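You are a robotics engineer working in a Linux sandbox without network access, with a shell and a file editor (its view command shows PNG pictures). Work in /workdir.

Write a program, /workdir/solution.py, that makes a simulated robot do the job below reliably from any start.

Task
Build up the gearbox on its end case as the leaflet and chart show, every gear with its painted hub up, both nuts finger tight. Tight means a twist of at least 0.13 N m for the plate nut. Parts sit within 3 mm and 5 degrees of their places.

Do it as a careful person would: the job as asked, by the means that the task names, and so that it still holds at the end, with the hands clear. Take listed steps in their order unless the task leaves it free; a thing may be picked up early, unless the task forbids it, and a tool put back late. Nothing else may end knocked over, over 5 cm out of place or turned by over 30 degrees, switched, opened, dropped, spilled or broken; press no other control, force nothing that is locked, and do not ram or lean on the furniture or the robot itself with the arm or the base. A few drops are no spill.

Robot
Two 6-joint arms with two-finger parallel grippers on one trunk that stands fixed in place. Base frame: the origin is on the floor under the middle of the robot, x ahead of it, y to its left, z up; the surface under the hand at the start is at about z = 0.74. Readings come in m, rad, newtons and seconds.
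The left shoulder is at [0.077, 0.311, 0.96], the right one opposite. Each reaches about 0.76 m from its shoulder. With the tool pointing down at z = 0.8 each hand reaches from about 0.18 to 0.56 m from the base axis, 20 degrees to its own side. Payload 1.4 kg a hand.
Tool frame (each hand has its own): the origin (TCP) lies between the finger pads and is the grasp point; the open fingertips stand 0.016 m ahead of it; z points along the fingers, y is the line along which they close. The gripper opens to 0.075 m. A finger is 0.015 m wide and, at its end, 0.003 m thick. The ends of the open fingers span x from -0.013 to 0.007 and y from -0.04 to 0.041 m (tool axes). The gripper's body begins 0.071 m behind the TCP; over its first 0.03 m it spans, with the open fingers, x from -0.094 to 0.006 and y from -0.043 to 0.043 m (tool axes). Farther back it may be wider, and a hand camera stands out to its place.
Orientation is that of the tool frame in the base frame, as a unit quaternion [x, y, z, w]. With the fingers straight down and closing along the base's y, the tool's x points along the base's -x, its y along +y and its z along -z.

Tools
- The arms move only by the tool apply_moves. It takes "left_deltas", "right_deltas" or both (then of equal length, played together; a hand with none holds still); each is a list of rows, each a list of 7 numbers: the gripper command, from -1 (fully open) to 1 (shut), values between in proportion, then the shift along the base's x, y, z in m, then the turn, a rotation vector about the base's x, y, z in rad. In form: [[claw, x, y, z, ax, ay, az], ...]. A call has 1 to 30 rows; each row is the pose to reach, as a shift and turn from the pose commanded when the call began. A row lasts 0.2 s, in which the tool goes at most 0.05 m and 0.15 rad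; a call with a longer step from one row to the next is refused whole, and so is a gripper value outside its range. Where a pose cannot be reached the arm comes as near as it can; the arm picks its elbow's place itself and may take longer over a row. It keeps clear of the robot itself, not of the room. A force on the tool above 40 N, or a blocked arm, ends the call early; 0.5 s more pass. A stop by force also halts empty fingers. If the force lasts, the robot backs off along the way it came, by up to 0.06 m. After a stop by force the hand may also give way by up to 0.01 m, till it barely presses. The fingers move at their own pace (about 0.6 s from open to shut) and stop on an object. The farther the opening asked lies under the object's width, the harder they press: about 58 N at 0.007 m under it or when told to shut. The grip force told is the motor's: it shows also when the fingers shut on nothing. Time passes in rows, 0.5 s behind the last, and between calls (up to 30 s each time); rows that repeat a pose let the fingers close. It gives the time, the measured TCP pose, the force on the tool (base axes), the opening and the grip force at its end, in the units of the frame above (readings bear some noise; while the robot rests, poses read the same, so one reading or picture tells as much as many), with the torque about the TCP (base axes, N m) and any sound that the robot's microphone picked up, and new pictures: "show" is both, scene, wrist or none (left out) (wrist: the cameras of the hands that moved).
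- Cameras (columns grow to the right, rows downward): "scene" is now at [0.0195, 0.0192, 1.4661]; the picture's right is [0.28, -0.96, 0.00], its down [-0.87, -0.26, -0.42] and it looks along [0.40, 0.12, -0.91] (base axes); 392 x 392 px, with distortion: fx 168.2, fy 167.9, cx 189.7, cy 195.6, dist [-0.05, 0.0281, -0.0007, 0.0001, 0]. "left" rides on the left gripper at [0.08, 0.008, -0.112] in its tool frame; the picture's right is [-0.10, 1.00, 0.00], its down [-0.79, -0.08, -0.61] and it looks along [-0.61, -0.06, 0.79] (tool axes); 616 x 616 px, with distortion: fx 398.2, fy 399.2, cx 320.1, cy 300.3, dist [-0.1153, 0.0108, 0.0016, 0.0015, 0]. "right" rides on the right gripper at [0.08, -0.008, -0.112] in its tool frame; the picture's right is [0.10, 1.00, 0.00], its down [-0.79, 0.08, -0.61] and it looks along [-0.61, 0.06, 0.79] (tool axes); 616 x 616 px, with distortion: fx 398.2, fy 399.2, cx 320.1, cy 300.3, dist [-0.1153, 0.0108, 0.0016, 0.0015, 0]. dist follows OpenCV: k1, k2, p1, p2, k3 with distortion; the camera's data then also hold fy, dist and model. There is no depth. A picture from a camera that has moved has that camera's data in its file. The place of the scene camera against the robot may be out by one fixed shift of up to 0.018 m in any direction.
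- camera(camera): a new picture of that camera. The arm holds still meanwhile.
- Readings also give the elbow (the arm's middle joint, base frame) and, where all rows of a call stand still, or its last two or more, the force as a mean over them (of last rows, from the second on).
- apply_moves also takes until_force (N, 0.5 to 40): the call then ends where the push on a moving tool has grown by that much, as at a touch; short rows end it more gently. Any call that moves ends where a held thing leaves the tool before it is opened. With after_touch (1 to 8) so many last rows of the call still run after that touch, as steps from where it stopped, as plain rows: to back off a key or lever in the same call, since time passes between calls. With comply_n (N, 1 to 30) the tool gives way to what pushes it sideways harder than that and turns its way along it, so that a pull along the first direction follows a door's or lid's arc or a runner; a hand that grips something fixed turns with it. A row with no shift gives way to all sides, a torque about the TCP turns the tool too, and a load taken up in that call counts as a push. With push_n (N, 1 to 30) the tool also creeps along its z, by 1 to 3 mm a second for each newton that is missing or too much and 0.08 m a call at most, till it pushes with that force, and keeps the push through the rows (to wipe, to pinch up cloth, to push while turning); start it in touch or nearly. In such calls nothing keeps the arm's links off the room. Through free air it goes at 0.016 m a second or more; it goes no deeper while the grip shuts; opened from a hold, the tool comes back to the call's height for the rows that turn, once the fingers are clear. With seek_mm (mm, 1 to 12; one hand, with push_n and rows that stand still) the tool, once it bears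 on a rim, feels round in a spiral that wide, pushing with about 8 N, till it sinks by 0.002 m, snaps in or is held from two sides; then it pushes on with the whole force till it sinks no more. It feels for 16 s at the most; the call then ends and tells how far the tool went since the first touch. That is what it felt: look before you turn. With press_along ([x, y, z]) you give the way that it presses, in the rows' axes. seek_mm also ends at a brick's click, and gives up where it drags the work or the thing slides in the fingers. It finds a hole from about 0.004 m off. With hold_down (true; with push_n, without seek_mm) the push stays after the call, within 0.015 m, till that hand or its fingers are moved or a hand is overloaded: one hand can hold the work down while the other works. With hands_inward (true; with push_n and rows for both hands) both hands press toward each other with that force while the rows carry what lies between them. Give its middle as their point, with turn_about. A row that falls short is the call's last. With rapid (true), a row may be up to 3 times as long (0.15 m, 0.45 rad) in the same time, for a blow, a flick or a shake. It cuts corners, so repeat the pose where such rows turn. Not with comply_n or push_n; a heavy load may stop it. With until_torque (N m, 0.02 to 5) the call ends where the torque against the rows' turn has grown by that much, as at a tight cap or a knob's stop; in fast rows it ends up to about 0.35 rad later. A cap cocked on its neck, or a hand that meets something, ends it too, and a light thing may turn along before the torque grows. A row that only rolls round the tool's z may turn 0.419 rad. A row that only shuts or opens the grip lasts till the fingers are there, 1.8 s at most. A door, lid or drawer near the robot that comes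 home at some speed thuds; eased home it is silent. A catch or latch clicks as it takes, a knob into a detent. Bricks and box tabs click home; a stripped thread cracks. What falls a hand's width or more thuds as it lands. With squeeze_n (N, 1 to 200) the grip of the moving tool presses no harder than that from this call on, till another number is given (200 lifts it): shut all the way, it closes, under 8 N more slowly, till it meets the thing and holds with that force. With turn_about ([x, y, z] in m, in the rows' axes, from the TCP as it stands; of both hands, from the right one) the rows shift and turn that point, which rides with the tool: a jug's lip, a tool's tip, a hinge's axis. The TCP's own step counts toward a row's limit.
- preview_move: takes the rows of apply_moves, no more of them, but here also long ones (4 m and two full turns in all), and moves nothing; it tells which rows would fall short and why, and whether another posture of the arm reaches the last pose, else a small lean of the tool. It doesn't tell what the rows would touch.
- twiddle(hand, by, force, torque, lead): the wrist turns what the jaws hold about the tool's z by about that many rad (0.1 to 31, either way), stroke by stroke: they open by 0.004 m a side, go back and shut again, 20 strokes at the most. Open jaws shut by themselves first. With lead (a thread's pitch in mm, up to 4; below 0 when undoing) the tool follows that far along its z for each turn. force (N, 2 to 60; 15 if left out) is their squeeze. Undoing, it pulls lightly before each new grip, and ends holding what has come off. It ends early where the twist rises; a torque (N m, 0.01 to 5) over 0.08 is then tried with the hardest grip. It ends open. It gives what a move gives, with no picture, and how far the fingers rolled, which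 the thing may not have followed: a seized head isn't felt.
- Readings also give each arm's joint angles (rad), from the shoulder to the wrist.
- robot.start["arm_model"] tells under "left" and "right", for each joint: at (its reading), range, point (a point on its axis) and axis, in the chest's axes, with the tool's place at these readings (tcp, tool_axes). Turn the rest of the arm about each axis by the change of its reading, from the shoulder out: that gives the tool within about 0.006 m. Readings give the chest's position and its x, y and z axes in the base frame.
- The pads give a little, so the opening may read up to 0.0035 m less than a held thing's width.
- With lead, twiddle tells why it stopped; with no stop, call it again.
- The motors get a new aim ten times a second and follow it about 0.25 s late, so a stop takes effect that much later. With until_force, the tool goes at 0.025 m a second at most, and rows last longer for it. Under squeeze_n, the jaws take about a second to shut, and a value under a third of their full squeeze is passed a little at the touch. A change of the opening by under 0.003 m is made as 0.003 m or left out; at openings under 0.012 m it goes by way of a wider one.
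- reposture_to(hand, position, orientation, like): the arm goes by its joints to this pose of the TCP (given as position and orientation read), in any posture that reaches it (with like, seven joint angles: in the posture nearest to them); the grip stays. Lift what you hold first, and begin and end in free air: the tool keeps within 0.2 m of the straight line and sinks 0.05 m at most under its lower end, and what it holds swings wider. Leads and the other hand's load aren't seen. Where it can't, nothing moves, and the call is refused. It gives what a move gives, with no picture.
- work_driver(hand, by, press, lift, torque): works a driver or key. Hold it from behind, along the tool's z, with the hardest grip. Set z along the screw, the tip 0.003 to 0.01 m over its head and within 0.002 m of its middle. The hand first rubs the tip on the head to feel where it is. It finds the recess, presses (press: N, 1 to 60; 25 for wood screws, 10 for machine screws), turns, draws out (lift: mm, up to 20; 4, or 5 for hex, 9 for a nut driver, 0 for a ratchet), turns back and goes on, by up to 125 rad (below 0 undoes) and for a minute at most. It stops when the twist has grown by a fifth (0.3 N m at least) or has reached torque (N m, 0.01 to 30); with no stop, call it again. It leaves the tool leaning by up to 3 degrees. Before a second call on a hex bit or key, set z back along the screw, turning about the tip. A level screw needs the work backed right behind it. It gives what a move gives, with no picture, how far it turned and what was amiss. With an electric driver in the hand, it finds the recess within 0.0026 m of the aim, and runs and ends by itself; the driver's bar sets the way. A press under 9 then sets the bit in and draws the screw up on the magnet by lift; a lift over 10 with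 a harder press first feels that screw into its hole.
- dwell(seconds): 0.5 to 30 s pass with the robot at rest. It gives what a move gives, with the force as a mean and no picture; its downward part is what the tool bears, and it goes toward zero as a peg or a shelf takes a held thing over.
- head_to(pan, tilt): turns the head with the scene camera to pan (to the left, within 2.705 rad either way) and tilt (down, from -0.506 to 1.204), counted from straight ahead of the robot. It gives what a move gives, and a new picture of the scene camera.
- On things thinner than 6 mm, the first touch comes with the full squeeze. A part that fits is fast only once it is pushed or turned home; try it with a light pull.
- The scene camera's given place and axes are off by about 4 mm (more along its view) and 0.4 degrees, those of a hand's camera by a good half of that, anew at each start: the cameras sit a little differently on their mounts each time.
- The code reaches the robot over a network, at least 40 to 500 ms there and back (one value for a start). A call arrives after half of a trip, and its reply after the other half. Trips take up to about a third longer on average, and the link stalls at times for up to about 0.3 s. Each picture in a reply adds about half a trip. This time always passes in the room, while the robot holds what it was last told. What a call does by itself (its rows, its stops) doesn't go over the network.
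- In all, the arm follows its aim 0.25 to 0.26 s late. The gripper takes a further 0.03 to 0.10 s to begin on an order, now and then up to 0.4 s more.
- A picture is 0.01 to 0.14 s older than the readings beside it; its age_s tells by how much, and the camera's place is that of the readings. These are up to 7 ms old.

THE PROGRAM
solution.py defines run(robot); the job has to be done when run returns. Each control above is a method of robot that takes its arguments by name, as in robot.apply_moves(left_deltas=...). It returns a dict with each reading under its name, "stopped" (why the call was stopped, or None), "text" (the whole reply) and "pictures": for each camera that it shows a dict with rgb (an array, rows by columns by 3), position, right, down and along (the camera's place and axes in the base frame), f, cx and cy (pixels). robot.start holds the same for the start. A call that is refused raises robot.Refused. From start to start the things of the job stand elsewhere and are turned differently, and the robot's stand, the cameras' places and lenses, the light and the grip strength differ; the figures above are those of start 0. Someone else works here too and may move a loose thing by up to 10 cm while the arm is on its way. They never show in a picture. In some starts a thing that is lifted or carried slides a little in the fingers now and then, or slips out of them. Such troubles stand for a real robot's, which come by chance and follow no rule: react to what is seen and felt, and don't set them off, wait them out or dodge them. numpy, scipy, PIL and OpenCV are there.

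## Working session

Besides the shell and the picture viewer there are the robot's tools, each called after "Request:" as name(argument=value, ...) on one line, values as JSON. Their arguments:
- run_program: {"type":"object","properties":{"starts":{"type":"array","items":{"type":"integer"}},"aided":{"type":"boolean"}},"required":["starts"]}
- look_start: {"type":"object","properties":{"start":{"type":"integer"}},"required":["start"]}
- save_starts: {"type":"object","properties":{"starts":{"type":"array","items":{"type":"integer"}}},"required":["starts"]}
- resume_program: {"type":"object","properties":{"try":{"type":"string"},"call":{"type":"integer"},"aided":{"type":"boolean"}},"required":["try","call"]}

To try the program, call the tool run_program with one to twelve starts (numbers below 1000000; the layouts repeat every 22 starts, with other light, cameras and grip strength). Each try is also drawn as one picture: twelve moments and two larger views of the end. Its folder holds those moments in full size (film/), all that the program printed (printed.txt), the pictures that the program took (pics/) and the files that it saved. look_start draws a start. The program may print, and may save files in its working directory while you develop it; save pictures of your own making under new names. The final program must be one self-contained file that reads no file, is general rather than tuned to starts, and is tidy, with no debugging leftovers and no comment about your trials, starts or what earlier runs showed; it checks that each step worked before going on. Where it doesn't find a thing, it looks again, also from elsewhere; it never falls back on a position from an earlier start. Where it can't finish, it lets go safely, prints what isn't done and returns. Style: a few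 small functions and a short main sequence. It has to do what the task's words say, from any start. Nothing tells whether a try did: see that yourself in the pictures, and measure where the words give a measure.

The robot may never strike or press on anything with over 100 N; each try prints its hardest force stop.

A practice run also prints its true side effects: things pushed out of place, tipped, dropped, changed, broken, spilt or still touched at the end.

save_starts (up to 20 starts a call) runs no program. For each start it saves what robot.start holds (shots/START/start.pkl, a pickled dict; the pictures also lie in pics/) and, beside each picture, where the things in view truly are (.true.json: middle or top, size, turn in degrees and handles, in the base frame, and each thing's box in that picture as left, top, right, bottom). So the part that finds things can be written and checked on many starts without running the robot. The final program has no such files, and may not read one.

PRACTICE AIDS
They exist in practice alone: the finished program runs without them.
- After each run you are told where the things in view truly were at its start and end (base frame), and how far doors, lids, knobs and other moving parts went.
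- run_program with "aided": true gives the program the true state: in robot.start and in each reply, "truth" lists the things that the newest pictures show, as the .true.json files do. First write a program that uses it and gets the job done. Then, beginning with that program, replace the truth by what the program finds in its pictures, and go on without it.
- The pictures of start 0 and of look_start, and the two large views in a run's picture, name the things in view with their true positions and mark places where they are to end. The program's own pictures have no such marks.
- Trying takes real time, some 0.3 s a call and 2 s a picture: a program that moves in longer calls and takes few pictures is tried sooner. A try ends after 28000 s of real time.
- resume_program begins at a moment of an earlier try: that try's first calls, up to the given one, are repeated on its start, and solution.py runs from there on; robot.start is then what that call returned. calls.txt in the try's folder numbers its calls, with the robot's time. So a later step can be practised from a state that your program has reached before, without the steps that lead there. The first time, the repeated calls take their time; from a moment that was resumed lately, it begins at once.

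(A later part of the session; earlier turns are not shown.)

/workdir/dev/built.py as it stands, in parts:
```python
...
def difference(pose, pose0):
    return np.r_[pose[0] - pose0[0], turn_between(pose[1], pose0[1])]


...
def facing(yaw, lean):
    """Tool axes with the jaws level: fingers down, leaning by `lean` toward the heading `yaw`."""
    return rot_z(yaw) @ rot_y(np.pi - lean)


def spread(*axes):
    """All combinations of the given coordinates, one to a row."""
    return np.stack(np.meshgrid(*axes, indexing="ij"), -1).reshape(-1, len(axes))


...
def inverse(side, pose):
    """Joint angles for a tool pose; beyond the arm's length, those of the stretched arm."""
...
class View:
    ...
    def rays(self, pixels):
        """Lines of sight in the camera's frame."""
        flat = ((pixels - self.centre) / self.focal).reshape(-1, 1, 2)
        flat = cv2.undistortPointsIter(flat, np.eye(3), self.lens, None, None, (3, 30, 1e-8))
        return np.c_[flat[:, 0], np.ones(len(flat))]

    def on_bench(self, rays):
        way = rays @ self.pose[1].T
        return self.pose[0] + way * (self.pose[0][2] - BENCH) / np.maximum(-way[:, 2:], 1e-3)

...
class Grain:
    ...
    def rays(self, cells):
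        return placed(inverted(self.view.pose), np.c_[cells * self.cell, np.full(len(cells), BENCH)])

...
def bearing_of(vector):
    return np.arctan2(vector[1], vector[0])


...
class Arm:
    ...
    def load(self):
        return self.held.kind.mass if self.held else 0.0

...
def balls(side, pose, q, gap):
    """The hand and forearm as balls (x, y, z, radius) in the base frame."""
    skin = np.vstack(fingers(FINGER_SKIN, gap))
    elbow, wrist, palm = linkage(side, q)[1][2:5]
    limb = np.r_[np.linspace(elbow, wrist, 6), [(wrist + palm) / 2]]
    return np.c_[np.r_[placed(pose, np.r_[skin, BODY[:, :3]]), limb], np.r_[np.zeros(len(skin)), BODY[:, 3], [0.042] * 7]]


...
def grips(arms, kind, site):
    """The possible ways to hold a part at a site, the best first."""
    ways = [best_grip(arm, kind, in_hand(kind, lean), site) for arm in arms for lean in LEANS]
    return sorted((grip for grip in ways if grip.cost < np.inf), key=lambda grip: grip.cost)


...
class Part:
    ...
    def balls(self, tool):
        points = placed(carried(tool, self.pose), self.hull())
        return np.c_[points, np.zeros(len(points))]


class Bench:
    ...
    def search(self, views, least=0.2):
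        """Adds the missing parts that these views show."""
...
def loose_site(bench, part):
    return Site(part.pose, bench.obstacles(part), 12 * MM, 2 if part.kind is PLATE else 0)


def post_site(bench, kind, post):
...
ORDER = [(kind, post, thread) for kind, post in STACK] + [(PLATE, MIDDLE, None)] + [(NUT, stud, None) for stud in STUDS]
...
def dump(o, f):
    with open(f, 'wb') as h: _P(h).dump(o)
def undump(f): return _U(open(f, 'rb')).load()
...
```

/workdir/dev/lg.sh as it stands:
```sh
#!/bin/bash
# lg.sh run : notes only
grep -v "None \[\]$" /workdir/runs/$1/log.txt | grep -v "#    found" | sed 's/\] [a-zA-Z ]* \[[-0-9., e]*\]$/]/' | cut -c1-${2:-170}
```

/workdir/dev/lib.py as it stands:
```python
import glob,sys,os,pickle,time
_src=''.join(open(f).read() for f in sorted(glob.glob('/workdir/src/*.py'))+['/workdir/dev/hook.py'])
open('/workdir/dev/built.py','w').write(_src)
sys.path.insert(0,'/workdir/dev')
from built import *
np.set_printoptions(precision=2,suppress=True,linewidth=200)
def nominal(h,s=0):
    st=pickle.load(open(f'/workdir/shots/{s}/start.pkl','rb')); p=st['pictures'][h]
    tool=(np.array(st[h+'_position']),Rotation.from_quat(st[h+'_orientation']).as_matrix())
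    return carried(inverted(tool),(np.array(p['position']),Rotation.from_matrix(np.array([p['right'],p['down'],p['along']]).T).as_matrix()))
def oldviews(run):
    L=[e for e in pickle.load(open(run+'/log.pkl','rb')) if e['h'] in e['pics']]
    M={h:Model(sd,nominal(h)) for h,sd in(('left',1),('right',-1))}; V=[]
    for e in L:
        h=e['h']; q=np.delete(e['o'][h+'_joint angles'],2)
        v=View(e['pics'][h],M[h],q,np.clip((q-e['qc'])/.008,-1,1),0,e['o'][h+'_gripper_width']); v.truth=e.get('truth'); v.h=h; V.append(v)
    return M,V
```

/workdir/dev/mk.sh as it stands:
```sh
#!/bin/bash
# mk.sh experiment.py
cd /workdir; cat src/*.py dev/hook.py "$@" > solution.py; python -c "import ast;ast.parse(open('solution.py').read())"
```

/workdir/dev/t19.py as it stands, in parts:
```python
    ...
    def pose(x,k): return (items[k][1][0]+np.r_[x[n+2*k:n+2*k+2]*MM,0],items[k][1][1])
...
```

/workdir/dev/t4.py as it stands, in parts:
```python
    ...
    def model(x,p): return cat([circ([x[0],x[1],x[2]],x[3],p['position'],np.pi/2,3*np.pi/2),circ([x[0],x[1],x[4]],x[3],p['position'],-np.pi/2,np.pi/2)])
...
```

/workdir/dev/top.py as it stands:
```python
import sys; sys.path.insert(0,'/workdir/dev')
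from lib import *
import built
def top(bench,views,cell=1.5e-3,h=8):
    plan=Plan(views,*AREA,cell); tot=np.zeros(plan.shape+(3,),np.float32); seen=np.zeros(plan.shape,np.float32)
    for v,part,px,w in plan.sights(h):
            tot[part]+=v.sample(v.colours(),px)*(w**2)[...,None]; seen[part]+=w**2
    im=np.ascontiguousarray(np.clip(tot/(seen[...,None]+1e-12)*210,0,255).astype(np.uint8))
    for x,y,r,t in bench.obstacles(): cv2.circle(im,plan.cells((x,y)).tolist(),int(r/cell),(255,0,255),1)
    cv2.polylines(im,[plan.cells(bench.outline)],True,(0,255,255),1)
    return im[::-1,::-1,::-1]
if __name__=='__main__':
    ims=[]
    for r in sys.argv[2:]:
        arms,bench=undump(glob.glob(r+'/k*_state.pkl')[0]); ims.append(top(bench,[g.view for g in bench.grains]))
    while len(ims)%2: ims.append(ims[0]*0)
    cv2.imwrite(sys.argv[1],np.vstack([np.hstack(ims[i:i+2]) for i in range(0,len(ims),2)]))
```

View /workdir/pics/m.png

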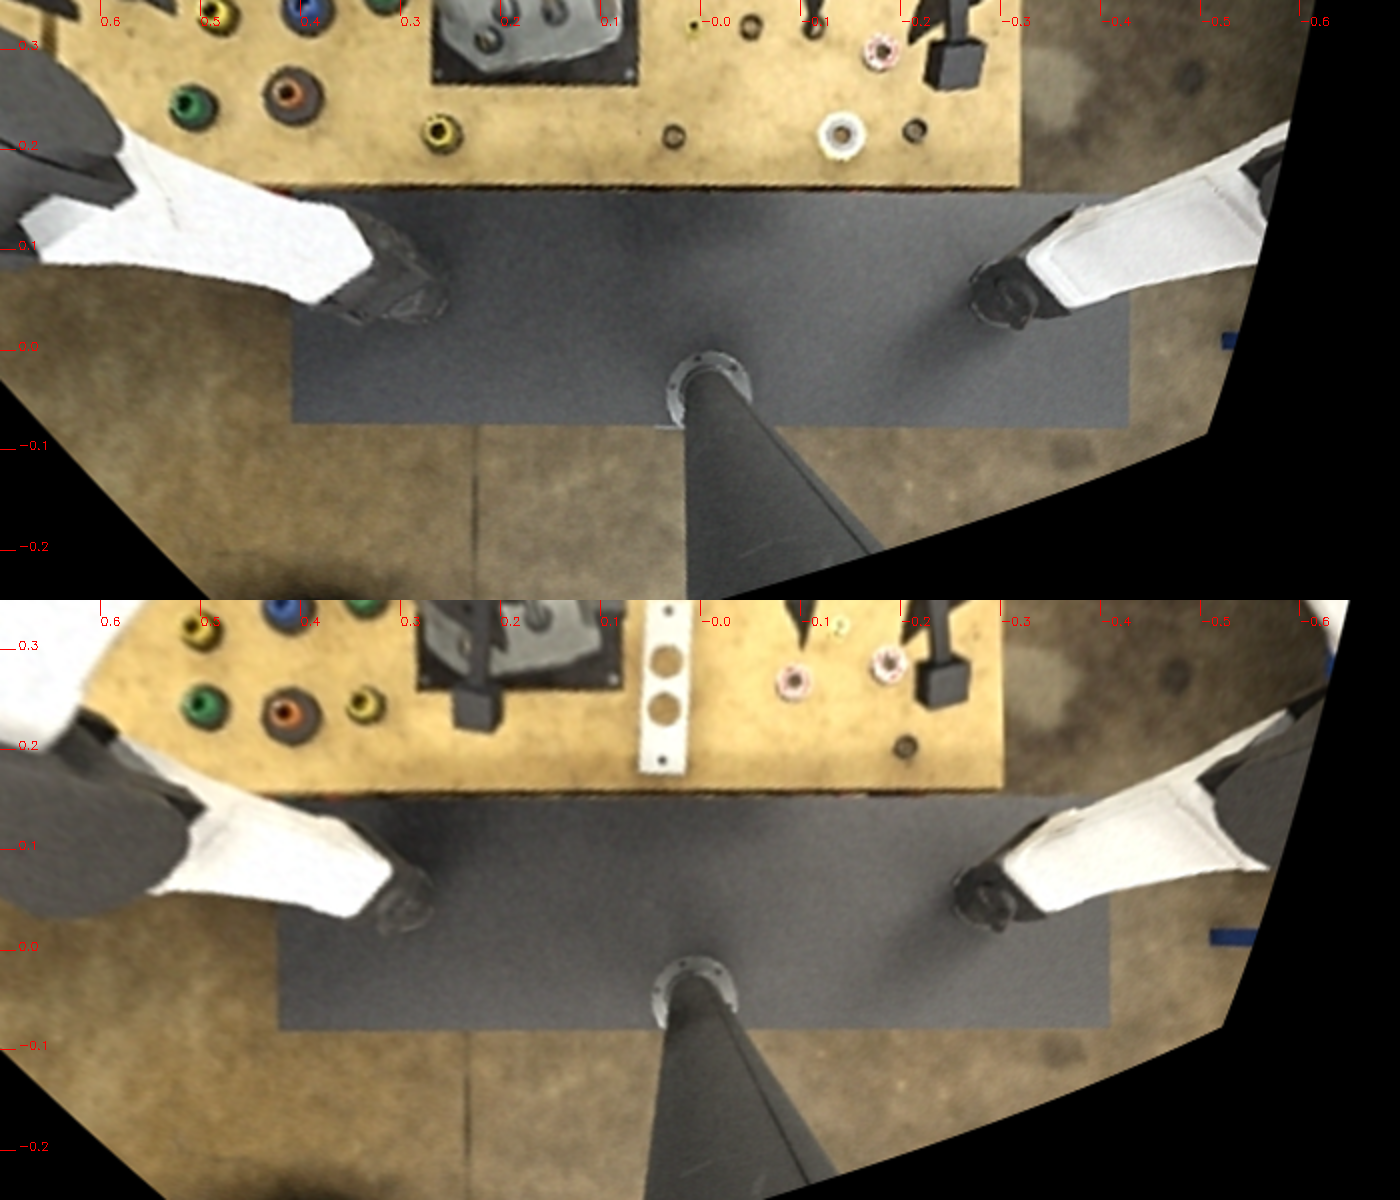

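```bash
cd /workdir && ls -l --time-style=full-iso runs/020_start*/log.txt | awk '{print $7,$9}'; cat > dev/e13.py <<'E'
import re
def run(robot):
    st=robot.start; origin=np.array(st['left_position']),Rotation.from_quat(st['left_orientation']).as_matrix()
    out=[]
    def probe(p0,p1,R):
        rows=[[-1,*difference((np.array(p0)+(np.array(p1)-p0)*k/29,R),origin)] for k in range(30)]
        try: t=robot.preview_move(left_deltas=np.array(rows).tolist())['text']
        except robot.Refused as e: t='REF '+str(e)
        out.append((p0,p1,R,t))
    for y in (0.1,0.3):
      for lean in (0,15,30,45):
        for z in (0.755,0.78,0.81,0.84):
            probe([0.36,y,z],[0.215,y,z],facing(0,np.radians(lean)))
    for lean in (0,20):
      for hd in (-60,-90,60):
        probe([0.31,0.15 if hd<0 else 0.4,0.76],[0.165,0.15 if hd<0 else 0.4,0.76],facing(np.radians(hd),np.radians(lean)))
    for x in (0.24,0.26):
        probe([x,0.6,0.76],[x,0.31,0.76],facing(0,np.radians(25)))
    pickle.dump(out,open('probe.pkl','wb'))
E
dev/mk.sh dev/e13.py
```

```text
23:03:15.038894388 runs/020_start11/log.txt
23:00:42.810888824 runs/020_start12/log.txt
22:48:52.730862871 runs/020_start13/log.txt
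23:01:38.525521506 runs/020_start14/log.txt
22:55:03.498876422 runs/020_start15/log.txt
22:55:44.618877925 runs/020_start16/log.txt
22:56:42.834880053 runs/020_start17/log.txt
22:54:38.462875507 runs/020_start18/log.txt
22:56:00.546878508 runs/020_start19/log.txt
```

Request:
run_program(starts=[19])

```text
start 19: the program ran to its end; ended at 7 s after 40 calls; force stops 0; side effects: none; picture: runs/021_start19/film.png
truly, at the start (base frame, m): eighteen tooth gear middle [0.524, 0.38, 0.75], turned -89.0 degrees; twenty-three tooth gear middle [0.396, 0.602, 0.75], turned -66.0 degrees; spacer sleeve middle [0.523, -0.068, 0.745], turned 99.0 degrees; synchro hub middle [0.584, -0.175, 0.745], turned 110.0 degrees; twenty-three tooth gear middle [0.304, 0.401, 0.75], turned -11.0 degrees; thirty-five tooth gear middle [0.291, 0.492, 0.75], turned 34.0 degrees; spacer sleeve middle [0.585, -0.336, 0.745], turned -15.0 degrees; spacer sleeve middle [0.25, -0.267, 0.745], turned 133.0 degrees; twenty-seven tooth gear middle [0.303, 0.597, 0.75], turned 81.0 degrees; thirty-one tooth gear middle [0.425, 0.495, 0.75], turned 103.0 degrees; spacer sleeve middle [0.516, -0.014, 0.745], turned -86.0 degrees; synchro hub middle [0.566, 0.092, 0.745], turned 4.0 degrees; thirty-one tooth gear middle [0.552, 0.307, 0.75], turned -8.0 degrees; twenty-seven tooth gear middle [0.439, 0.399, 0.75], turned -176.0 degrees; sealed bearing middle [0.33, -0.128, 0.746], turned -148.0 degrees; sealed bearing middle [0.35, -0.244, 0.746], turned -26.0 degrees
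truly, at the end (base frame, m): eighteen tooth gear middle [0.524, 0.38, 0.75], turned -89.0 degrees; twenty-three tooth gear middle [0.396, 0.602, 0.75], turned -66.0 degrees; spacer sleeve middle [0.523, -0.068, 0.745], turned 99.0 degrees; synchro hub middle [0.584, -0.175, 0.745], turned 110.0 degrees; twenty-three tooth gear middle [0.304, 0.401, 0.75], turned -11.0 degrees; thirty-five tooth gear middle [0.291, 0.492, 0.75], turned 34.0 degrees; spacer sleeve middle [0.585, -0.336, 0.745], turned -15.0 degrees; spacer sleeve middle [0.25, -0.267, 0.745], turned 133.0 degrees; twenty-seven tooth gear middle [0.303, 0.597, 0.75], turned 81.0 degrees; thirty-one tooth gear middle [0.425, 0.495, 0.75], turned 103.0 degrees; spacer sleeve middle [0.516, -0.014, 0.745], turned -86.0 degrees; synchro hub middle [0.566, 0.092, 0.745], turned 4.0 degrees; thirty-one tooth gear middle [0.552, 0.307, 0.75], turned -8.0 degrees; twenty-seven tooth gear middle [0.439, 0.399, 0.75], turned -176.0 degrees; sealed bearing middle [0.33, -0.128, 0.746], turned -148.0 degrees; sealed bearing middle [0.35, -0.244, 0.746], turned -26.0 degrees
```

```bash
cd /workdir && cat > /tmp/pr.py <<'E'
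import sys,re; sys.path.insert(0,'/workdir/dev')
from lib import *
out=pickle.load(open('runs/021_start19/probe.pkl','rb'))
print(out[0][3][:900])
for p0,p1,R,t in out:
    m=re.search(r'row (\d+): ([^;]*)',t)
    if not m: print(p0,'none',t[:80]); continue
    k=int(m[1])-1; p=np.array(p0)+(np.array(p1)-p0)*k/29
    b=balls(1,(p,R),inverse(1,(p,R)),0.075); b=b[:-7]
    d=np.hypot(np.maximum(b[:,0]-0.155,0),np.hypot(np.maximum(b[:,2]-0.893,0),np.maximum(abs(b[:,1])-0.415,0)))-b[:,3]; i=d.argmin()
    print('lean %2.0f hd %3.0f'%(np.degrees(np.arccos(-R[2,2])),np.degrees(bearing_of(R[:,1])-np.pi/2)),p*1e3,m[2][:34],'gap %.0f'%(d[i]*1e3),(b[i]*1e3).round())
E
python /tmp/pr.py
```

```text
every row is in reach
[0.36, 0.1, 0.755] none every row is in reach
[0.36, 0.1, 0.78] none every row is in reach
[0.36, 0.1, 0.81] none every row is in reach
[0.36, 0.1, 0.84] none every row is in reach
lean 15 hd   0 [290. 100. 755.] the arm would meet the robot's bod gap 8 [177.  90. 853.  14.]
lean 15 hd   0 [250. 100. 780.] the arm would meet the robot's bod gap -14 [139.  90. 870.  14.]
[0.36, 0.1, 0.81] none every row is in reach
[0.36, 0.1, 0.84] none every row is in reach
lean 30 hd   0 [310. 100. 755.] the arm would meet the robot's bod gap 6 [175.  90. 820.  14.]
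lean 30 hd   0 [310. 100. 780.] the arm would meet the robot's bod gap 6 [175.  90. 845.  14.]
lean 30 hd   0 [290. 100. 810.] the arm would meet the robot's bod gap -14 [155.  90. 875.  14.]
[0.36, 0.1, 0.84] none every row is in reach
lean 45 hd   0 [315. 100. 755.] the arm would meet the robot's bod gap -1 [168.  90. 783.  14.]
lean 45 hd   0 [320. 100. 780.] the arm would meet the robot's bod gap 4 [173.  90. 808.  14.]
lean 45 hd   0 [320. 100. 810.] the arm would meet the robot's bod gap 4 [173.  90. 838.  14.]
lean 45 hd   0 [320. 100. 840.] the arm would meet the robot's bod gap 4 [173.  90. 868.  14.]
[0.36, 0.3, 0.755] none every row is in reach
[0.36, 0.3, 0.78] none every row is in reach
lean  0 hd   0 [220. 300. 810.] the arm would meet the robot's bod gap 19 [136. 290. 926.  14.]
lean  0 hd   0 [225. 300. 840.] the arm would meet the robot's bod gap 49 [141. 290. 956.  14.]
lean 15 hd   0 [290. 300. 755.] the arm would meet the robot's bod gap 8 [177. 290. 853.  14.]
lean 15 hd   0 [255. 300. 780.] the arm would meet the robot's bod gap -14 [144. 290. 870.  14.]
lean 15 hd   0 [225. 300. 810.] the arm would meet the robot's bod gap -7 [114. 290. 900.  14.]
lean 15 hd   0 [250. 300. 840.] the arm would meet the robot's bod gap 23 [139. 290. 930.  14.]
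lean 30 hd   0 [310. 300. 755.] the arm would meet the robot's bod gap 6 [175. 290. 820.  14.]
lean 30 hd   0 [310. 300. 780.] the arm would meet the robot's bod gap 6 [175. 290. 845.  14.]
lean 30 hd   0 [290. 300. 810.] the arm would meet the robot's bod gap -14 [155. 290. 875.  14.]
lean 30 hd   0 [245. 300. 840.] the arm would meet the robot's bod gap -9 [114. 290. 898.  14.]
lean 45 hd   0 [315. 300. 755.] the arm would meet the robot's bod gap -1 [168. 290. 783.  14.]
lean 45 hd   0 [320. 300. 780.] the arm would meet the robot's bod gap 4 [173. 290. 808.  14.]
lean 45 hd   0 [320. 300. 810.] the arm would meet the robot's bod gap 4 [173. 290. 838.  14.]
lean 45 hd   0 [320. 300. 840.] the arm would meet the robot's bod gap 4 [173. 290. 868.  14.]
lean  0 hd -60 [215. 150. 760.] the arm would meet the robot's bod gap -5 [164. 218. 876.  14.]
lean  0 hd -90 [220. 150. 760.] the arm would meet the robot's bod gap 5 [160.  56. 810.   0.]
lean  0 hd  60 [215. 400. 760.] the arm would meet the robot's bod gap -5 [164. 332. 876.  14.]
lean 20 hd -60 [225. 150. 760.] the arm would meet the robot's bod gap -13 [156. 250. 848.  14.]
lean 20 hd -90 [220. 150. 760.] the arm would meet the robot's bod gap 5 [160.  79. 839.   0.]
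lean 20 hd  60 [245. 400. 760.] the arm would meet the robot's bod gap 7 [176. 300. 848.  14.]
lean 25 hd   0 [240. 430. 760.] the arm would meet the robot's bod gap -9 [144. 420. 848.  14.]
lean 25 hd   0 [260. 430. 760.] the arm would meet the robot's bod gap -9 [135. 420. 830.  14.]
```

```bash
cd /workdir && cat > /tmp/a.py <<'E'
import sys; sys.path.insert(0,'/workdir/dev')
from lib import *
for s in (12,18):
    arms,bench=undump(sorted(glob.glob(f'runs/020_start{s}/k*_state.pkl'))[-1])
    kind,post,_=ORDER[len(bench.built)]
    site=post_site(bench,kind,post); puts=grips(arms,kind,site)
    print(s,kind.name,len(puts),site.falls,[(p.kind.name,(p.pose[0]*1e3).round()) for p in bench.parts if p.kind is kind],[(p.kind.name,(p.pose[0]*1e3).round()) for p in bench.built])
    print([len(grips(arms,kind,loose_site(bench,p))) for p in bench.parts if p.kind is kind])
    for a in arms: print(a.model.values*1e3, a.model.leftovers[:3,6:]*1e3)
E
python /tmp/a.py; dev/lg.sh 020_start12 150 | grep -v -e poise -e loc | tail -62
```

```text
12 sleeve 18 (np.float64(0.004), np.float64(0.012), np.float64(0.02), np.float64(0.028), np.float64(0.036000000000000004), np.float64(0.044), np.float64(0.052000000000000005)) [('sleeve', array([825., 690., 740.])), ('sleeve', array([548., 285., 740.])), ('sleeve', array([789., 771., 740.]))] [('yellow gear', array([453., 220., 770.])), ('red gear', array([491., 143., 770.])), ('white gear', array([489., 200., 770.])), ('brass hub', array([491., 143., 790.])), ('sleeve', array([489., 200., 790.])), ('orange gear', array([491., 143., 800.])), ('yellow gear', array([489., 200., 800.]))]
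[0, 0, 0]
[-39.99   8.19   9.38  66.66 -27.24  11.64   0.     1.06  -0.81  17.14   3.55   0.     3.49   1.16  -0.89   1.11   1.7    2.03   2.58  -0.19  -3.25   3.72 -16.67   0.     0.26   0.22  -0.96  -0.23
   0.44  -0.24] [[-0.39 -0.6  -0.62 -1.8   1.27 -0.05]
 [-0.32 -0.25 -0.36 -1.73  0.06  0.  ]
 [ 0.43 -0.19  0.2   1.7   0.37 -1.75]]
[ 36.43   8.37   3.9  -37.11  12.15 -71.8    0.     0.64   0.28   1.61   3.22  -0.     2.96   0.58   0.65  -0.06   1.89   1.81  -3.13   0.06  -0.29   2.1  -17.93   0.     0.54   0.41  -0.96  -1.04
   0.41  -0.74] [[ 0.93 -0.45 -0.5  -0.34 -0.83 -0.9 ]
 [-0.05 -0.17  0.02  0.52 -0.38 -0.56]
 [-0.21 -0.12  0.06  0.83  0.36  0.44]]
18 sleeve 17 (np.float64(0.004), np.float64(0.012), np.float64(0.02), np.float64(0.028), np.float64(0.036000000000000004), np.float64(0.044), np.float64(0.052000000000000005)) [('sleeve', array([809., 737., 740.])), ('sleeve', array([865., 650., 740.])), ('sleeve', array([788., 739., 740.]))] [('yellow gear', array([468., 199., 770.])), ('red gear', array([502., 120., 770.])), ('white gear', array([503., 178., 770.])), ('brass hub', array([502., 120., 790.])), ('sleeve', array([503., 178., 790.])), ('orange gear', array([502., 120., 800.])), ('yellow gear', array([503., 178., 800.]))]
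[0, 0, 0]
[ 27.95   5.65  18.88 -40.75   6.26 -10.01   0.     0.69  -2.26  13.8    4.74   0.     2.33  -0.19  -1.24   1.78   2.68   3.02  -1.94   0.04   0.93   0.21 -15.27  -0.     0.38   0.42  -0.82  -0.98
  -2.61  -0.2 ] [[-0.86  0.78  0.84  2.3   0.36  0.58]
 [-0.92  1.05  1.1   2.75  0.58  0.33]
 [-1.77  0.25  0.04  0.29  1.07  0.24]]
[-27.07   2.14 -11.82  66.71   9.42  56.76   0.     0.47  -0.47  10.26   3.01   0.     3.4    0.64  -0.57   1.07   2.82   2.51   2.8    0.13  -6.34  -4.69  -6.19  -0.     0.46   0.82  -0.55  -0.6
  -2.43  -0.22] [[ 0.21 -0.31 -0.15 -0.64 -0.13 -0.48]
 [ 2.02  0.44  0.34  1.06 -0.67  0.41]
 [-1.77 -0.23 -0.35 -0.55  0.76 -0.85]]
#    case 0.20 [ 0.4  0.5  0.3  0.8  0.5 -0.8]
#    on [-0.2 -1.4 -1.  -0.5  6.5 -2.2] [-4.4, 2.5, -1.6]
#    held 0.95 [ 0.   0.  -0.  -0.1  2.3  0. ]
#    case 0.19 [ 0.9  0.7  0.2  0.6  0.7 -0.3]
#    on [ 0.4 -1.6 -0.8 -0.4  7.1 -4.1] [-4.8, 2.5, -1.7]
#    held 0.97 [ 0.1  0.1 -0.  -1.6  7.9  0.8]
#    case 0.15 [-0.1  0.3  0.7  0.4 -0.2 -0.6]
#    on [ 0.  -0.7 -0.8  0.1  7.6 -0.8] [-5.9, 2.7, -2.2]
#    held 0.95 [-0.  -0.   0.1  0.4  6.4 -0.2]
#    case 0.10 [-0.5  0.2  0.4 -0.4  0.3  0.2]
#    on [ 0.8 -0.5 -1.7 -3.   6.9 -2.1] [-5.1, 2.9, -0.6]
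# the orange gear did not go on
#    stand [375. -25. 740.] -45.89517371021105
#   > orange gear left cost 0.4 [ 25. -46.]
#    see 0.95 [ 2.1 -2.   0.  -0.  -0.   0. ]
#    down [0.1 0.6 0.7 1.9 3.8 3.4] width 28.8 [-3.3, 2.7, 2.1]
#    held 0.93 [ 0.5  0.   0.5  1.5 -4.  -0.7]
#    case 0.16 [-0.1  0.9  0.5  0.1  0.4 -0.4]
#    on [ 0.4 -0.6 -0.7 -2.3  1.6  2.2] [-3.3, 2.4, -1.6]
#    held 0.92 [-0.  -0.   0.1  0.3  4.4 -0.1]
#    case 0.15 [ 0.4  0.5  1.1 -0.4 -0.1 -0.3]
#    on [ 2.3 -1.  -1.7  1.9  8.3  3.8] [-4.0, 1.5, -0.7]
#    held 0.92 [ 0.  -0.  -0.   0.5  4.  -0.2]
#    case 0.16 [ 0.3 -0.1  0.8 -0.7  0.3  0.5]
#    on [ 0.4 -1.2 -2.   0.1  6.8  4.5] [-5.0, 2.9, -1.8]
#    held 0.92 [ 0.  -0.  -0.  -0.1  3.   0.1]
#    case 0.22 [ 0.   0.3  1.1 -0.3  0.3  0.5]
#    on [ 1.4 -1.5 -1.4 -1.2  4.5 -3.3] [-5.7, 2.6, -1.5]
#    held 0.92 [ 0.  -0.1  0.   0.5  5.9 -0.2]
#    case 0.15 [-0.3  0.   0.3  0.5  0.6 -0.4]
#    on [-1.  -2.  -1.8 -2.7  1.8 -1.1] [-4.7, 2.2, -0.9]
# the orange gear did not go on
#    stand [375. -25. 740.] -45.89517371021105
#   > orange gear left cost 0.4 [ 25.  -46.1]
#    see 0.95 [ 1.2 -1.4  0.  -0.  -0.  -0. ]
#    down [-0.8  0.8  0.6  1.9  7.1  2.2] width 28.8 [-4.2, 3.6, 3.0]
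#    held 0.92 [ 0.5  0.   0.6  2.7  0.3 -1.2]
#    case 0.14 [ 0.2 -0.2  1.1  0.4  0.6 -0.4]
#    on [ 1.6 -3.1 -1.5 -4.4  5.2 -5.9] [-3.7, 3.0, -0.1]
#    held 0.90 [ 0.  -0.  -0.   0.6  3.9 -0.3]
#    case 0.14 [-0.1  0.   0.6 -1.  -0.   1.1]
#    on [ 0.4 -0.5 -1.6 -2.2  3.9 -3.4] [-3.9, 3.3, -1.8]
#    held 0.90 [-0.   0.   0.1  0.   1.7 -0. ]
#    case 0.20 [ 0.1 -0.1  0.7 -0.7  0.3  0.2]
#    on [-0.6 -0.5 -2.3  2.9  9.  -0.3] [-5.8, 3.9, -2.9]
#    held 0.90 [ 0.1 -0.   0.   1.   5.3 -0.5]
#    case 0.13 [-0.1  0.   0.9 -1.5  0.4  1. ]
#    on [-1.6  1.6 -5.   4.6 19.  -0.9] [-3.6, 2.6, -2.7]
#    low [-2.6  1.   1.2  3.2 10.2 -0.8] [-0.5, -1.0, -0.8]
#    seat 0.98 [-2.1  1.5 -0.5]
#   > yellow gear left cost 0.5 [30.   5.2]
#    see 1.00 [ 0.8 -1.5 -0.  -0.   0.   0. ]
#    down [ 0.4 -1.7  1.  -4.8 -3.1  1.5] width 29.0 [-1.9, 0.5, 0.9]
#    held 0.98 [ 2.6  0.1 -0.1 -2.9  1.8  1.3]
#    case 0.23 [ 1.1 -0.2 -0.   1.6  0.8 -0.3]
#    on [-2.2  0.8 -5.4  4.  19.3 -2.5] [-4.0, 1.8, -0.9]
#    low [-2.9  2.2 -1.4  4.8 10.   0.5] [0.5, -0.2, 0.0]
#    seat 0.67 [-1.1  1.7 -2.8]
#   > sleeve left cost 0.6 [30. 16.]
#    see 0.00 [0. 0. 0. 0. 0. 0.]
# the sleeve is not where it was
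# TROUBLE no sleeve can be brought to its place
```

```bash
cd /workdir && for s in 12 18; do grep found runs/020_start$s/log.txt | tr -d '#' | tr -s ' ' | tr '\n' ';'; echo; done; for s in 11 12 13 14 15 16 17 18 19; do echo -n "$s: "; grep "#    case" runs/020_start$s/log.txt | awk '{printf "%s ",$3}'; echo; done; python dev/top.py pics/t.png runs/020_start12 runs/020_start18; python dev/ov.py 2 200 2 $(ls runs/020_start12/k*_over.pkl | sed -n '3p;14p') $(ls runs/020_start18/k*_over.pkl | sed -n '4p;7p')
```

```text
 found plate 0.72 [610.1 22.9]; found white gear 0.72 [658.4 458.1]; found yellow gear 0.41 [472. 604.5]; found yellow gear 0.39 [373.9 328.3]; found green gear 0.83 [391.1 605.9]; found green gear 0.79 [492.9 379. ]; found blue gear 0.86 [494.2 469.3]; found blue gear 0.78 [643.6 319.2]; found orange gear 0.82 [367. 433.2]; found red gear 0.83 [577.3 590.2]; found bearing 0.84 [521.4 -23.9]; found bearing 0.06 [433.1 59.3]; found brass hub 0.88 [392.9 -28.5]; found brass hub 0.72 [ 599.8 -167.6]; found sleeve 0.77 [333.4 33.3]; found sleeve 0.32 [824.7 690.3]; found sleeve 0.28 [548.3 284.5]; found sleeve 0.28 [632.4 464.5]; found nut 0.41 [707.9 -46.8]; found nut 0.35 [525.9 768.2]; found bearing 0.03 [425.6 275.7]; found sleeve 0.31 [459.4 299.3]; found bearing 0.04 [426.8 279.4]; found sleeve 0.31 [789.4 770.7]; found bearing 0.08 [433. 59.3];
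 found plate 0.69 [493.8 -42. ]; found white gear 0.77 [600.5 420.3]; found yellow gear 0.49 [488.5 547.8]; found yellow gear 0.48 [397.9 332.1]; found green gear 0.82 [388.8 575.6]; found green gear 0.80 [508.7 373.7]; found blue gear 0.89 [503.7 459.2]; found blue gear 0.70 [691. 188.]; found orange gear 0.69 [400.6 431.9]; found red gear 0.82 [618.6 567.7]; found bearing 0.02 [657.8 578. ]; found bearing 0.02 [593.2 535.7]; found brass hub 0.67 [311.1 79.2]; found brass hub 0.45 [771.6 555.1]; found sleeve 0.80 [344.7 -55.9]; found sleeve 0.38 [808.7 736.9]; found sleeve 0.32 [865.1 650.1]; found sleeve 0.30 [788.2 738.8]; found nut 0.48 [730.9 739.5]; found nut 0.45 [697.1 739.5]; found yellow gear 0.50 [488.7 547.7]; found bearing 0.02 [657.7 578. ]; found bearing 0.02 [849.7 584.1]; found bearing 0.02 [657.8 578. ]; found bearing 0.02 [849.7 584.1]; found bearing 0.02 [657.8 578. ]; found bearing 0.02 [579.5 556.9];
11: 0.69 0.86 0.88 0.87 0.86 0.82 0.86 0.23 0.83 0.80 0.82 0.85 0.79 0.20 0.79 0.31 0.32 0.80 0.23 
12: 0.64 0.38 0.35 0.20 0.12 0.18 0.17 0.15 0.18 0.17 0.83 0.84 0.81 0.81 0.16 0.20 0.19 0.15 0.10 0.16 0.15 0.16 0.22 0.15 0.14 0.14 0.20 0.13 0.23 
13: 0.56 
14: 0.49 0.30 0.23 0.89 0.85 0.21 0.80 0.84 0.24 0.72 0.79 0.42 0.12 0.81 0.80 0.73 0.80 0.82 0.78 
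15: 0.42 0.40 0.35 0.29 0.39 0.77 0.84 0.90 0.86 0.91 0.20 
16: 0.69 0.73 0.88 0.82 0.88 0.86 0.79 0.84 
17: 0.67 0.62 0.64 0.63 0.71 0.65 0.80 0.51 0.89 0.84 0.27 
18: 0.51 0.69 0.79 0.79 0.88 0.86 0.86 0.84 0.80 0.79 
19: 0.36 0.77 0.76 0.83 0.80 0.82 
```

View /workdir/pics/t.png

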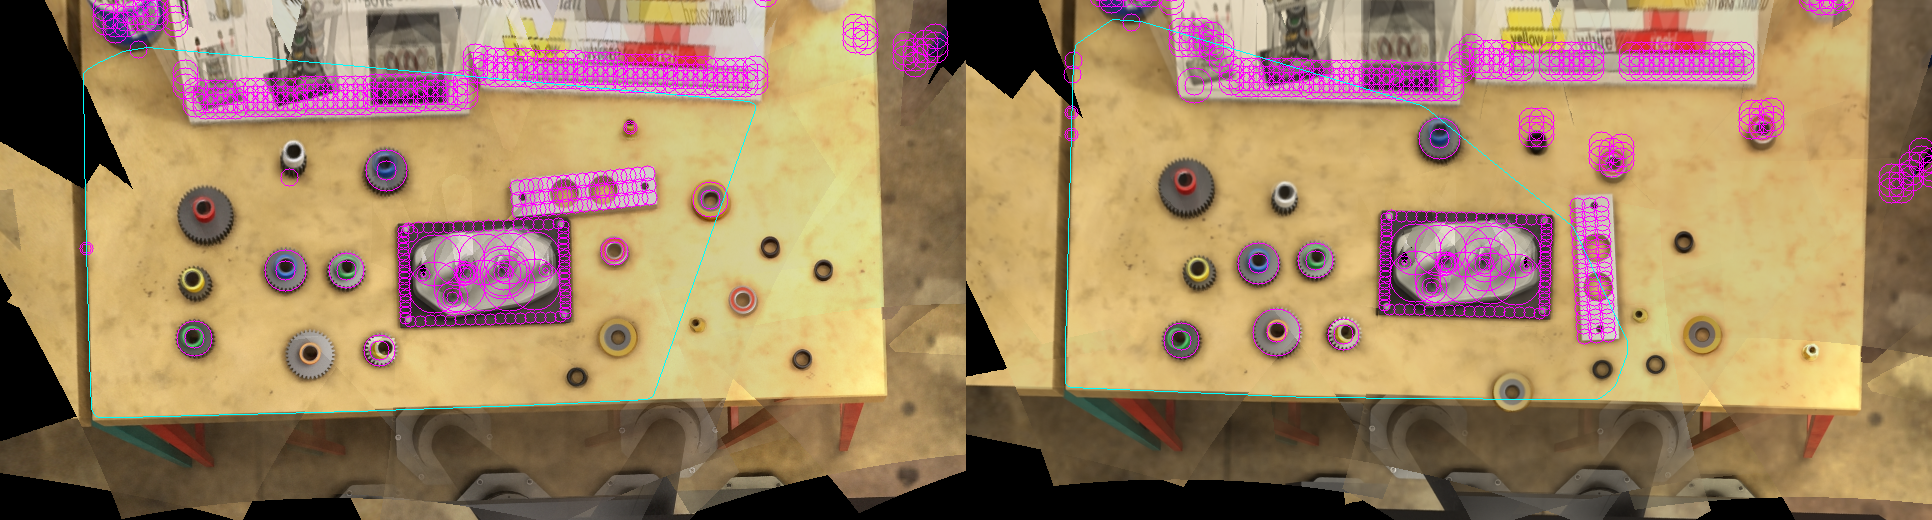

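View /workdir/pics/m.png

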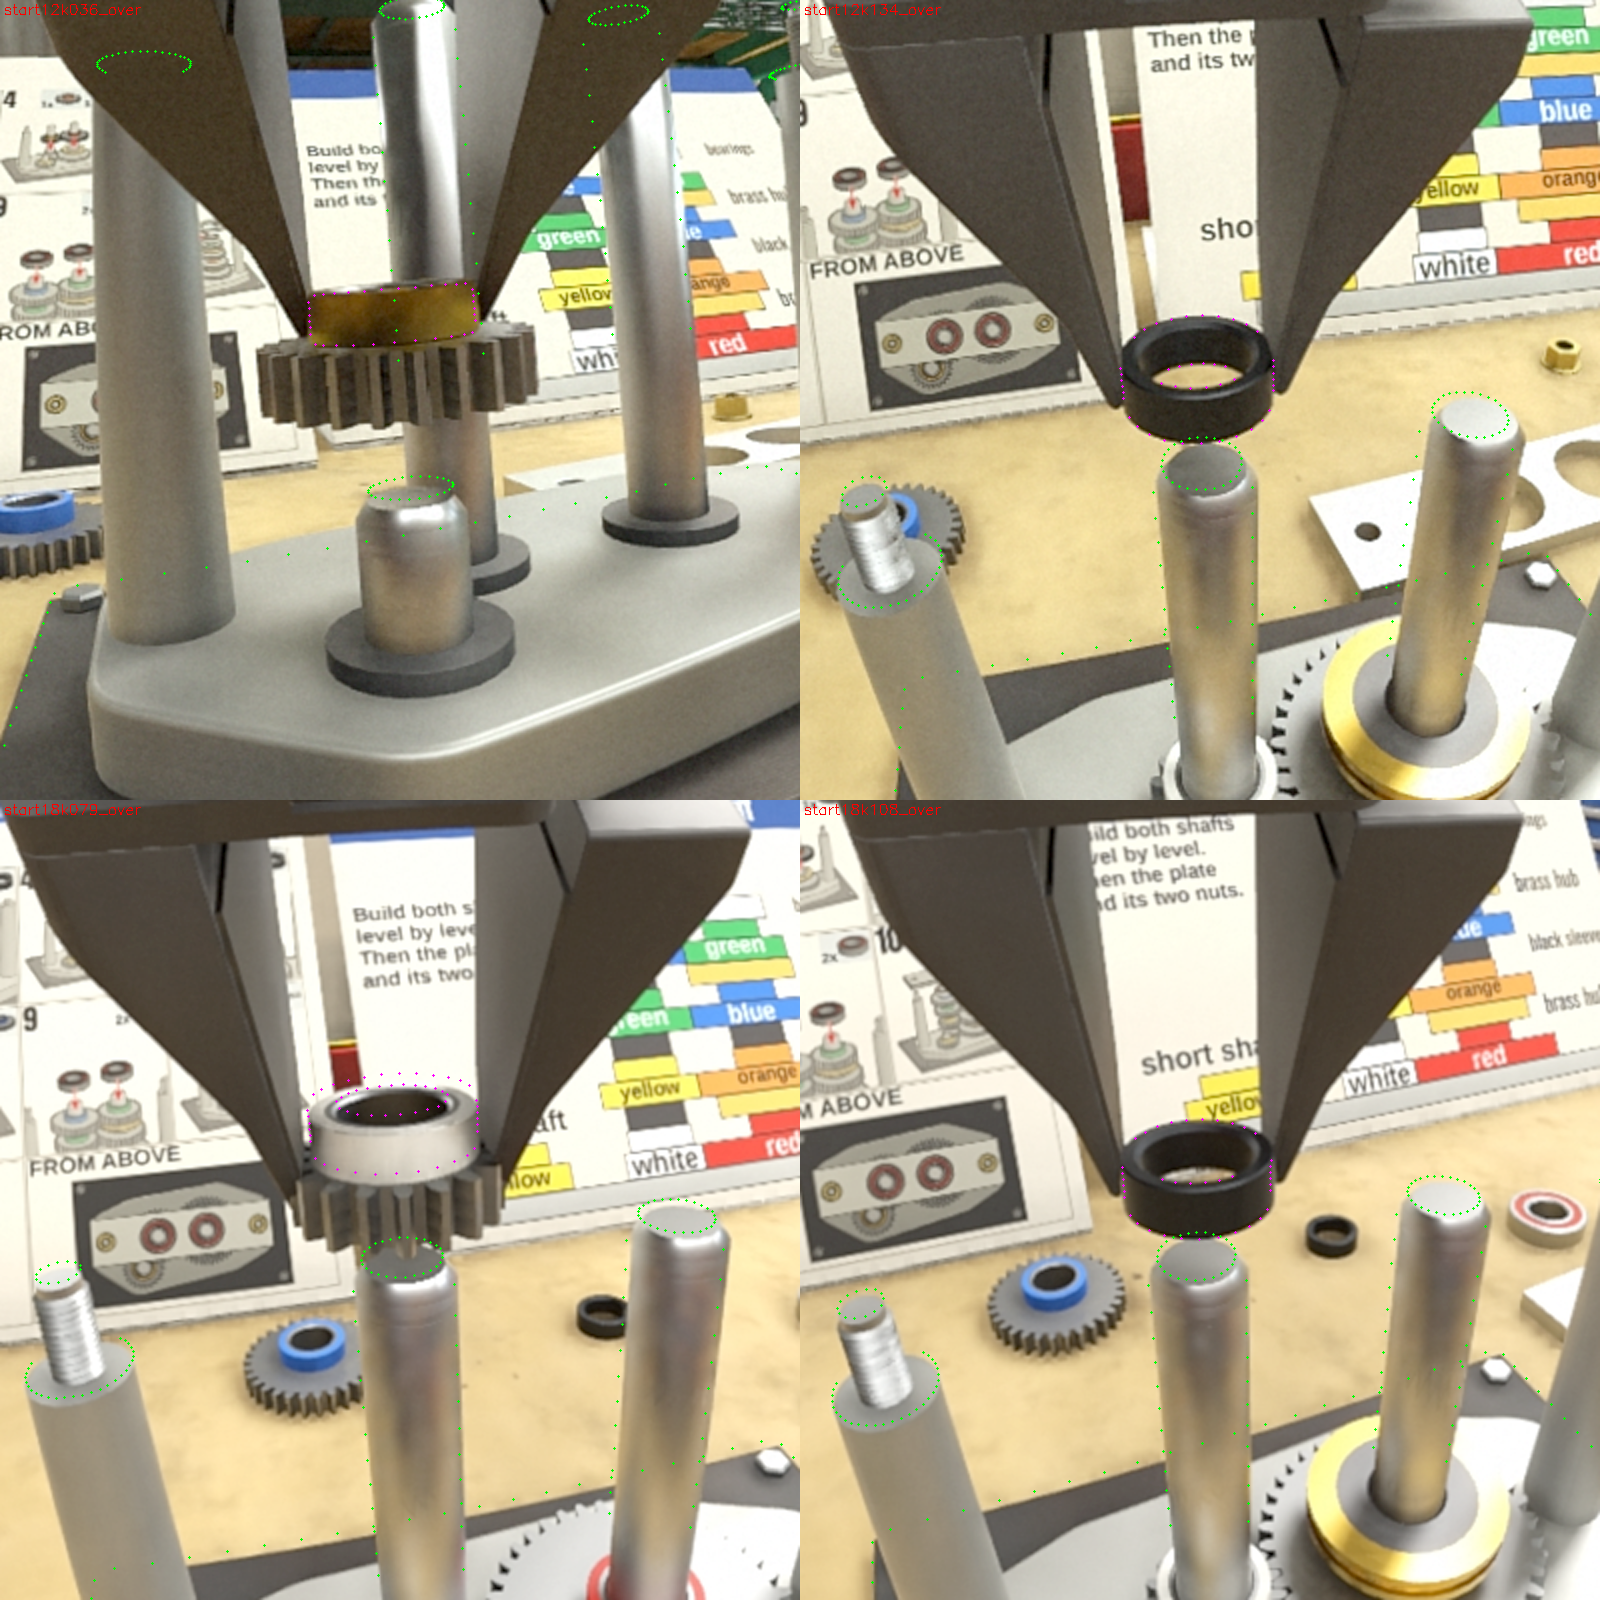

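```bash
cd /workdir && cat > /tmp/a.py <<'E'
import sys; sys.path.insert(0,'/workdir/dev')
from lib import *
ims=[]
for s in (12,18,14):
    V=undump(f'runs/020_start{s}/map.pkl')
    for i in (0,3,8,9,10,11,15):
        v=V[i]; m=(v.clear>0); 
        g=v.on_bench(v.rays(spread(np.arange(0,616,8.),np.arange(0,400,8.)))); px=spread(np.arange(0,616,8),np.arange(0,400,8))
        ok=(g[:,0]>.35)&(g[:,0]<.7)&(g[:,1]>-.35)&(g[:,1]<.65)&m[px[:,1],px[:,0]]
        c=v.rgb[px[ok,1],px[ok,0]]; med=np.median(c,0)
        print(s,i,v.white.round(),'bench',med,cv2.cvtColor(np.uint8([[med]]),cv2.COLOR_RGB2HSV)[0,0],'sat %.2f'%(c[:,0]>250).mean())
    ims.append(np.hstack([cv2.resize(V[i].rgb[::-1,::-1,::-1],None,fx=.6,fy=.6) for i in (3,8,10,11)]))
cv2.imwrite('pics/m.png',np.vstack(ims))
E
python /tmp/a.py
```

```text
12 0 [213. 221. 217.] bench [209. 183. 114.] [ 22 116 209] sat 0.00
12 3 [224. 233. 228.] bench [220. 193. 120.] [ 22 116 220] sat 0.05
12 8 [241. 236. 236.] bench [255. 248. 158.] [ 28  97 255] sat 0.82
12 9 [251. 263. 258.] bench [255. 243. 156.] [ 26  99 255] sat 0.88
12 10 [253. 265. 255.] bench [254. 238. 149.] [ 25 105 254] sat 0.75
12 11 [253. 264. 253.] bench [254. 242. 154.] [ 26 100 254] sat 0.70
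12 15 [187. 187. 209.] bench [254. 224. 139.] [ 22 115 254] sat 0.69
18 0 [228. 231. 238.] bench [226. 194. 127.] [ 20 112 226] sat 0.01
18 3 [232. 235. 242.] bench [225. 194. 127.] [ 21 111 225] sat 0.07
18 8 [254. 248. 249.] bench [255. 216. 138.] [ 20 117 255] sat 0.87
18 9 [254. 260. 262.] bench [255. 233. 151.] [ 24 104 255] sat 0.92
18 10 [254. 251. 251.] bench [254. 213. 136.] [ 20 118 254] sat 0.69
18 11 [254. 246. 249.] bench [254. 207. 133.] [ 18 121 254] sat 0.59
18 15 [181. 171. 198.] bench [254. 212. 137.] [ 19 117 254] sat 0.65
14 0 [193. 195. 200.] bench [189. 161. 106.] [ 20 112 189] sat 0.00
14 3 [185. 187. 191.] bench [181. 155. 100.] [ 20 114 181] sat 0.00
14 8 [240. 245. 262.] bench [241.  208.5 142. ] [ 20 105 241] sat 0.29
14 9 [253. 261. 281.] bench [254. 227. 156.] [ 22  98 254] sat 0.71
14 10 [231. 236. 245.] bench [228. 197. 132.] [ 20 107 228] sat 0.13
14 11 [243. 249. 264.] bench [241. 208. 142.] [ 20 105 241] sat 0.34
14 15 [243. 249. 262.] bench [245. 213. 143.] [ 21 106 245] sat 0.43
```

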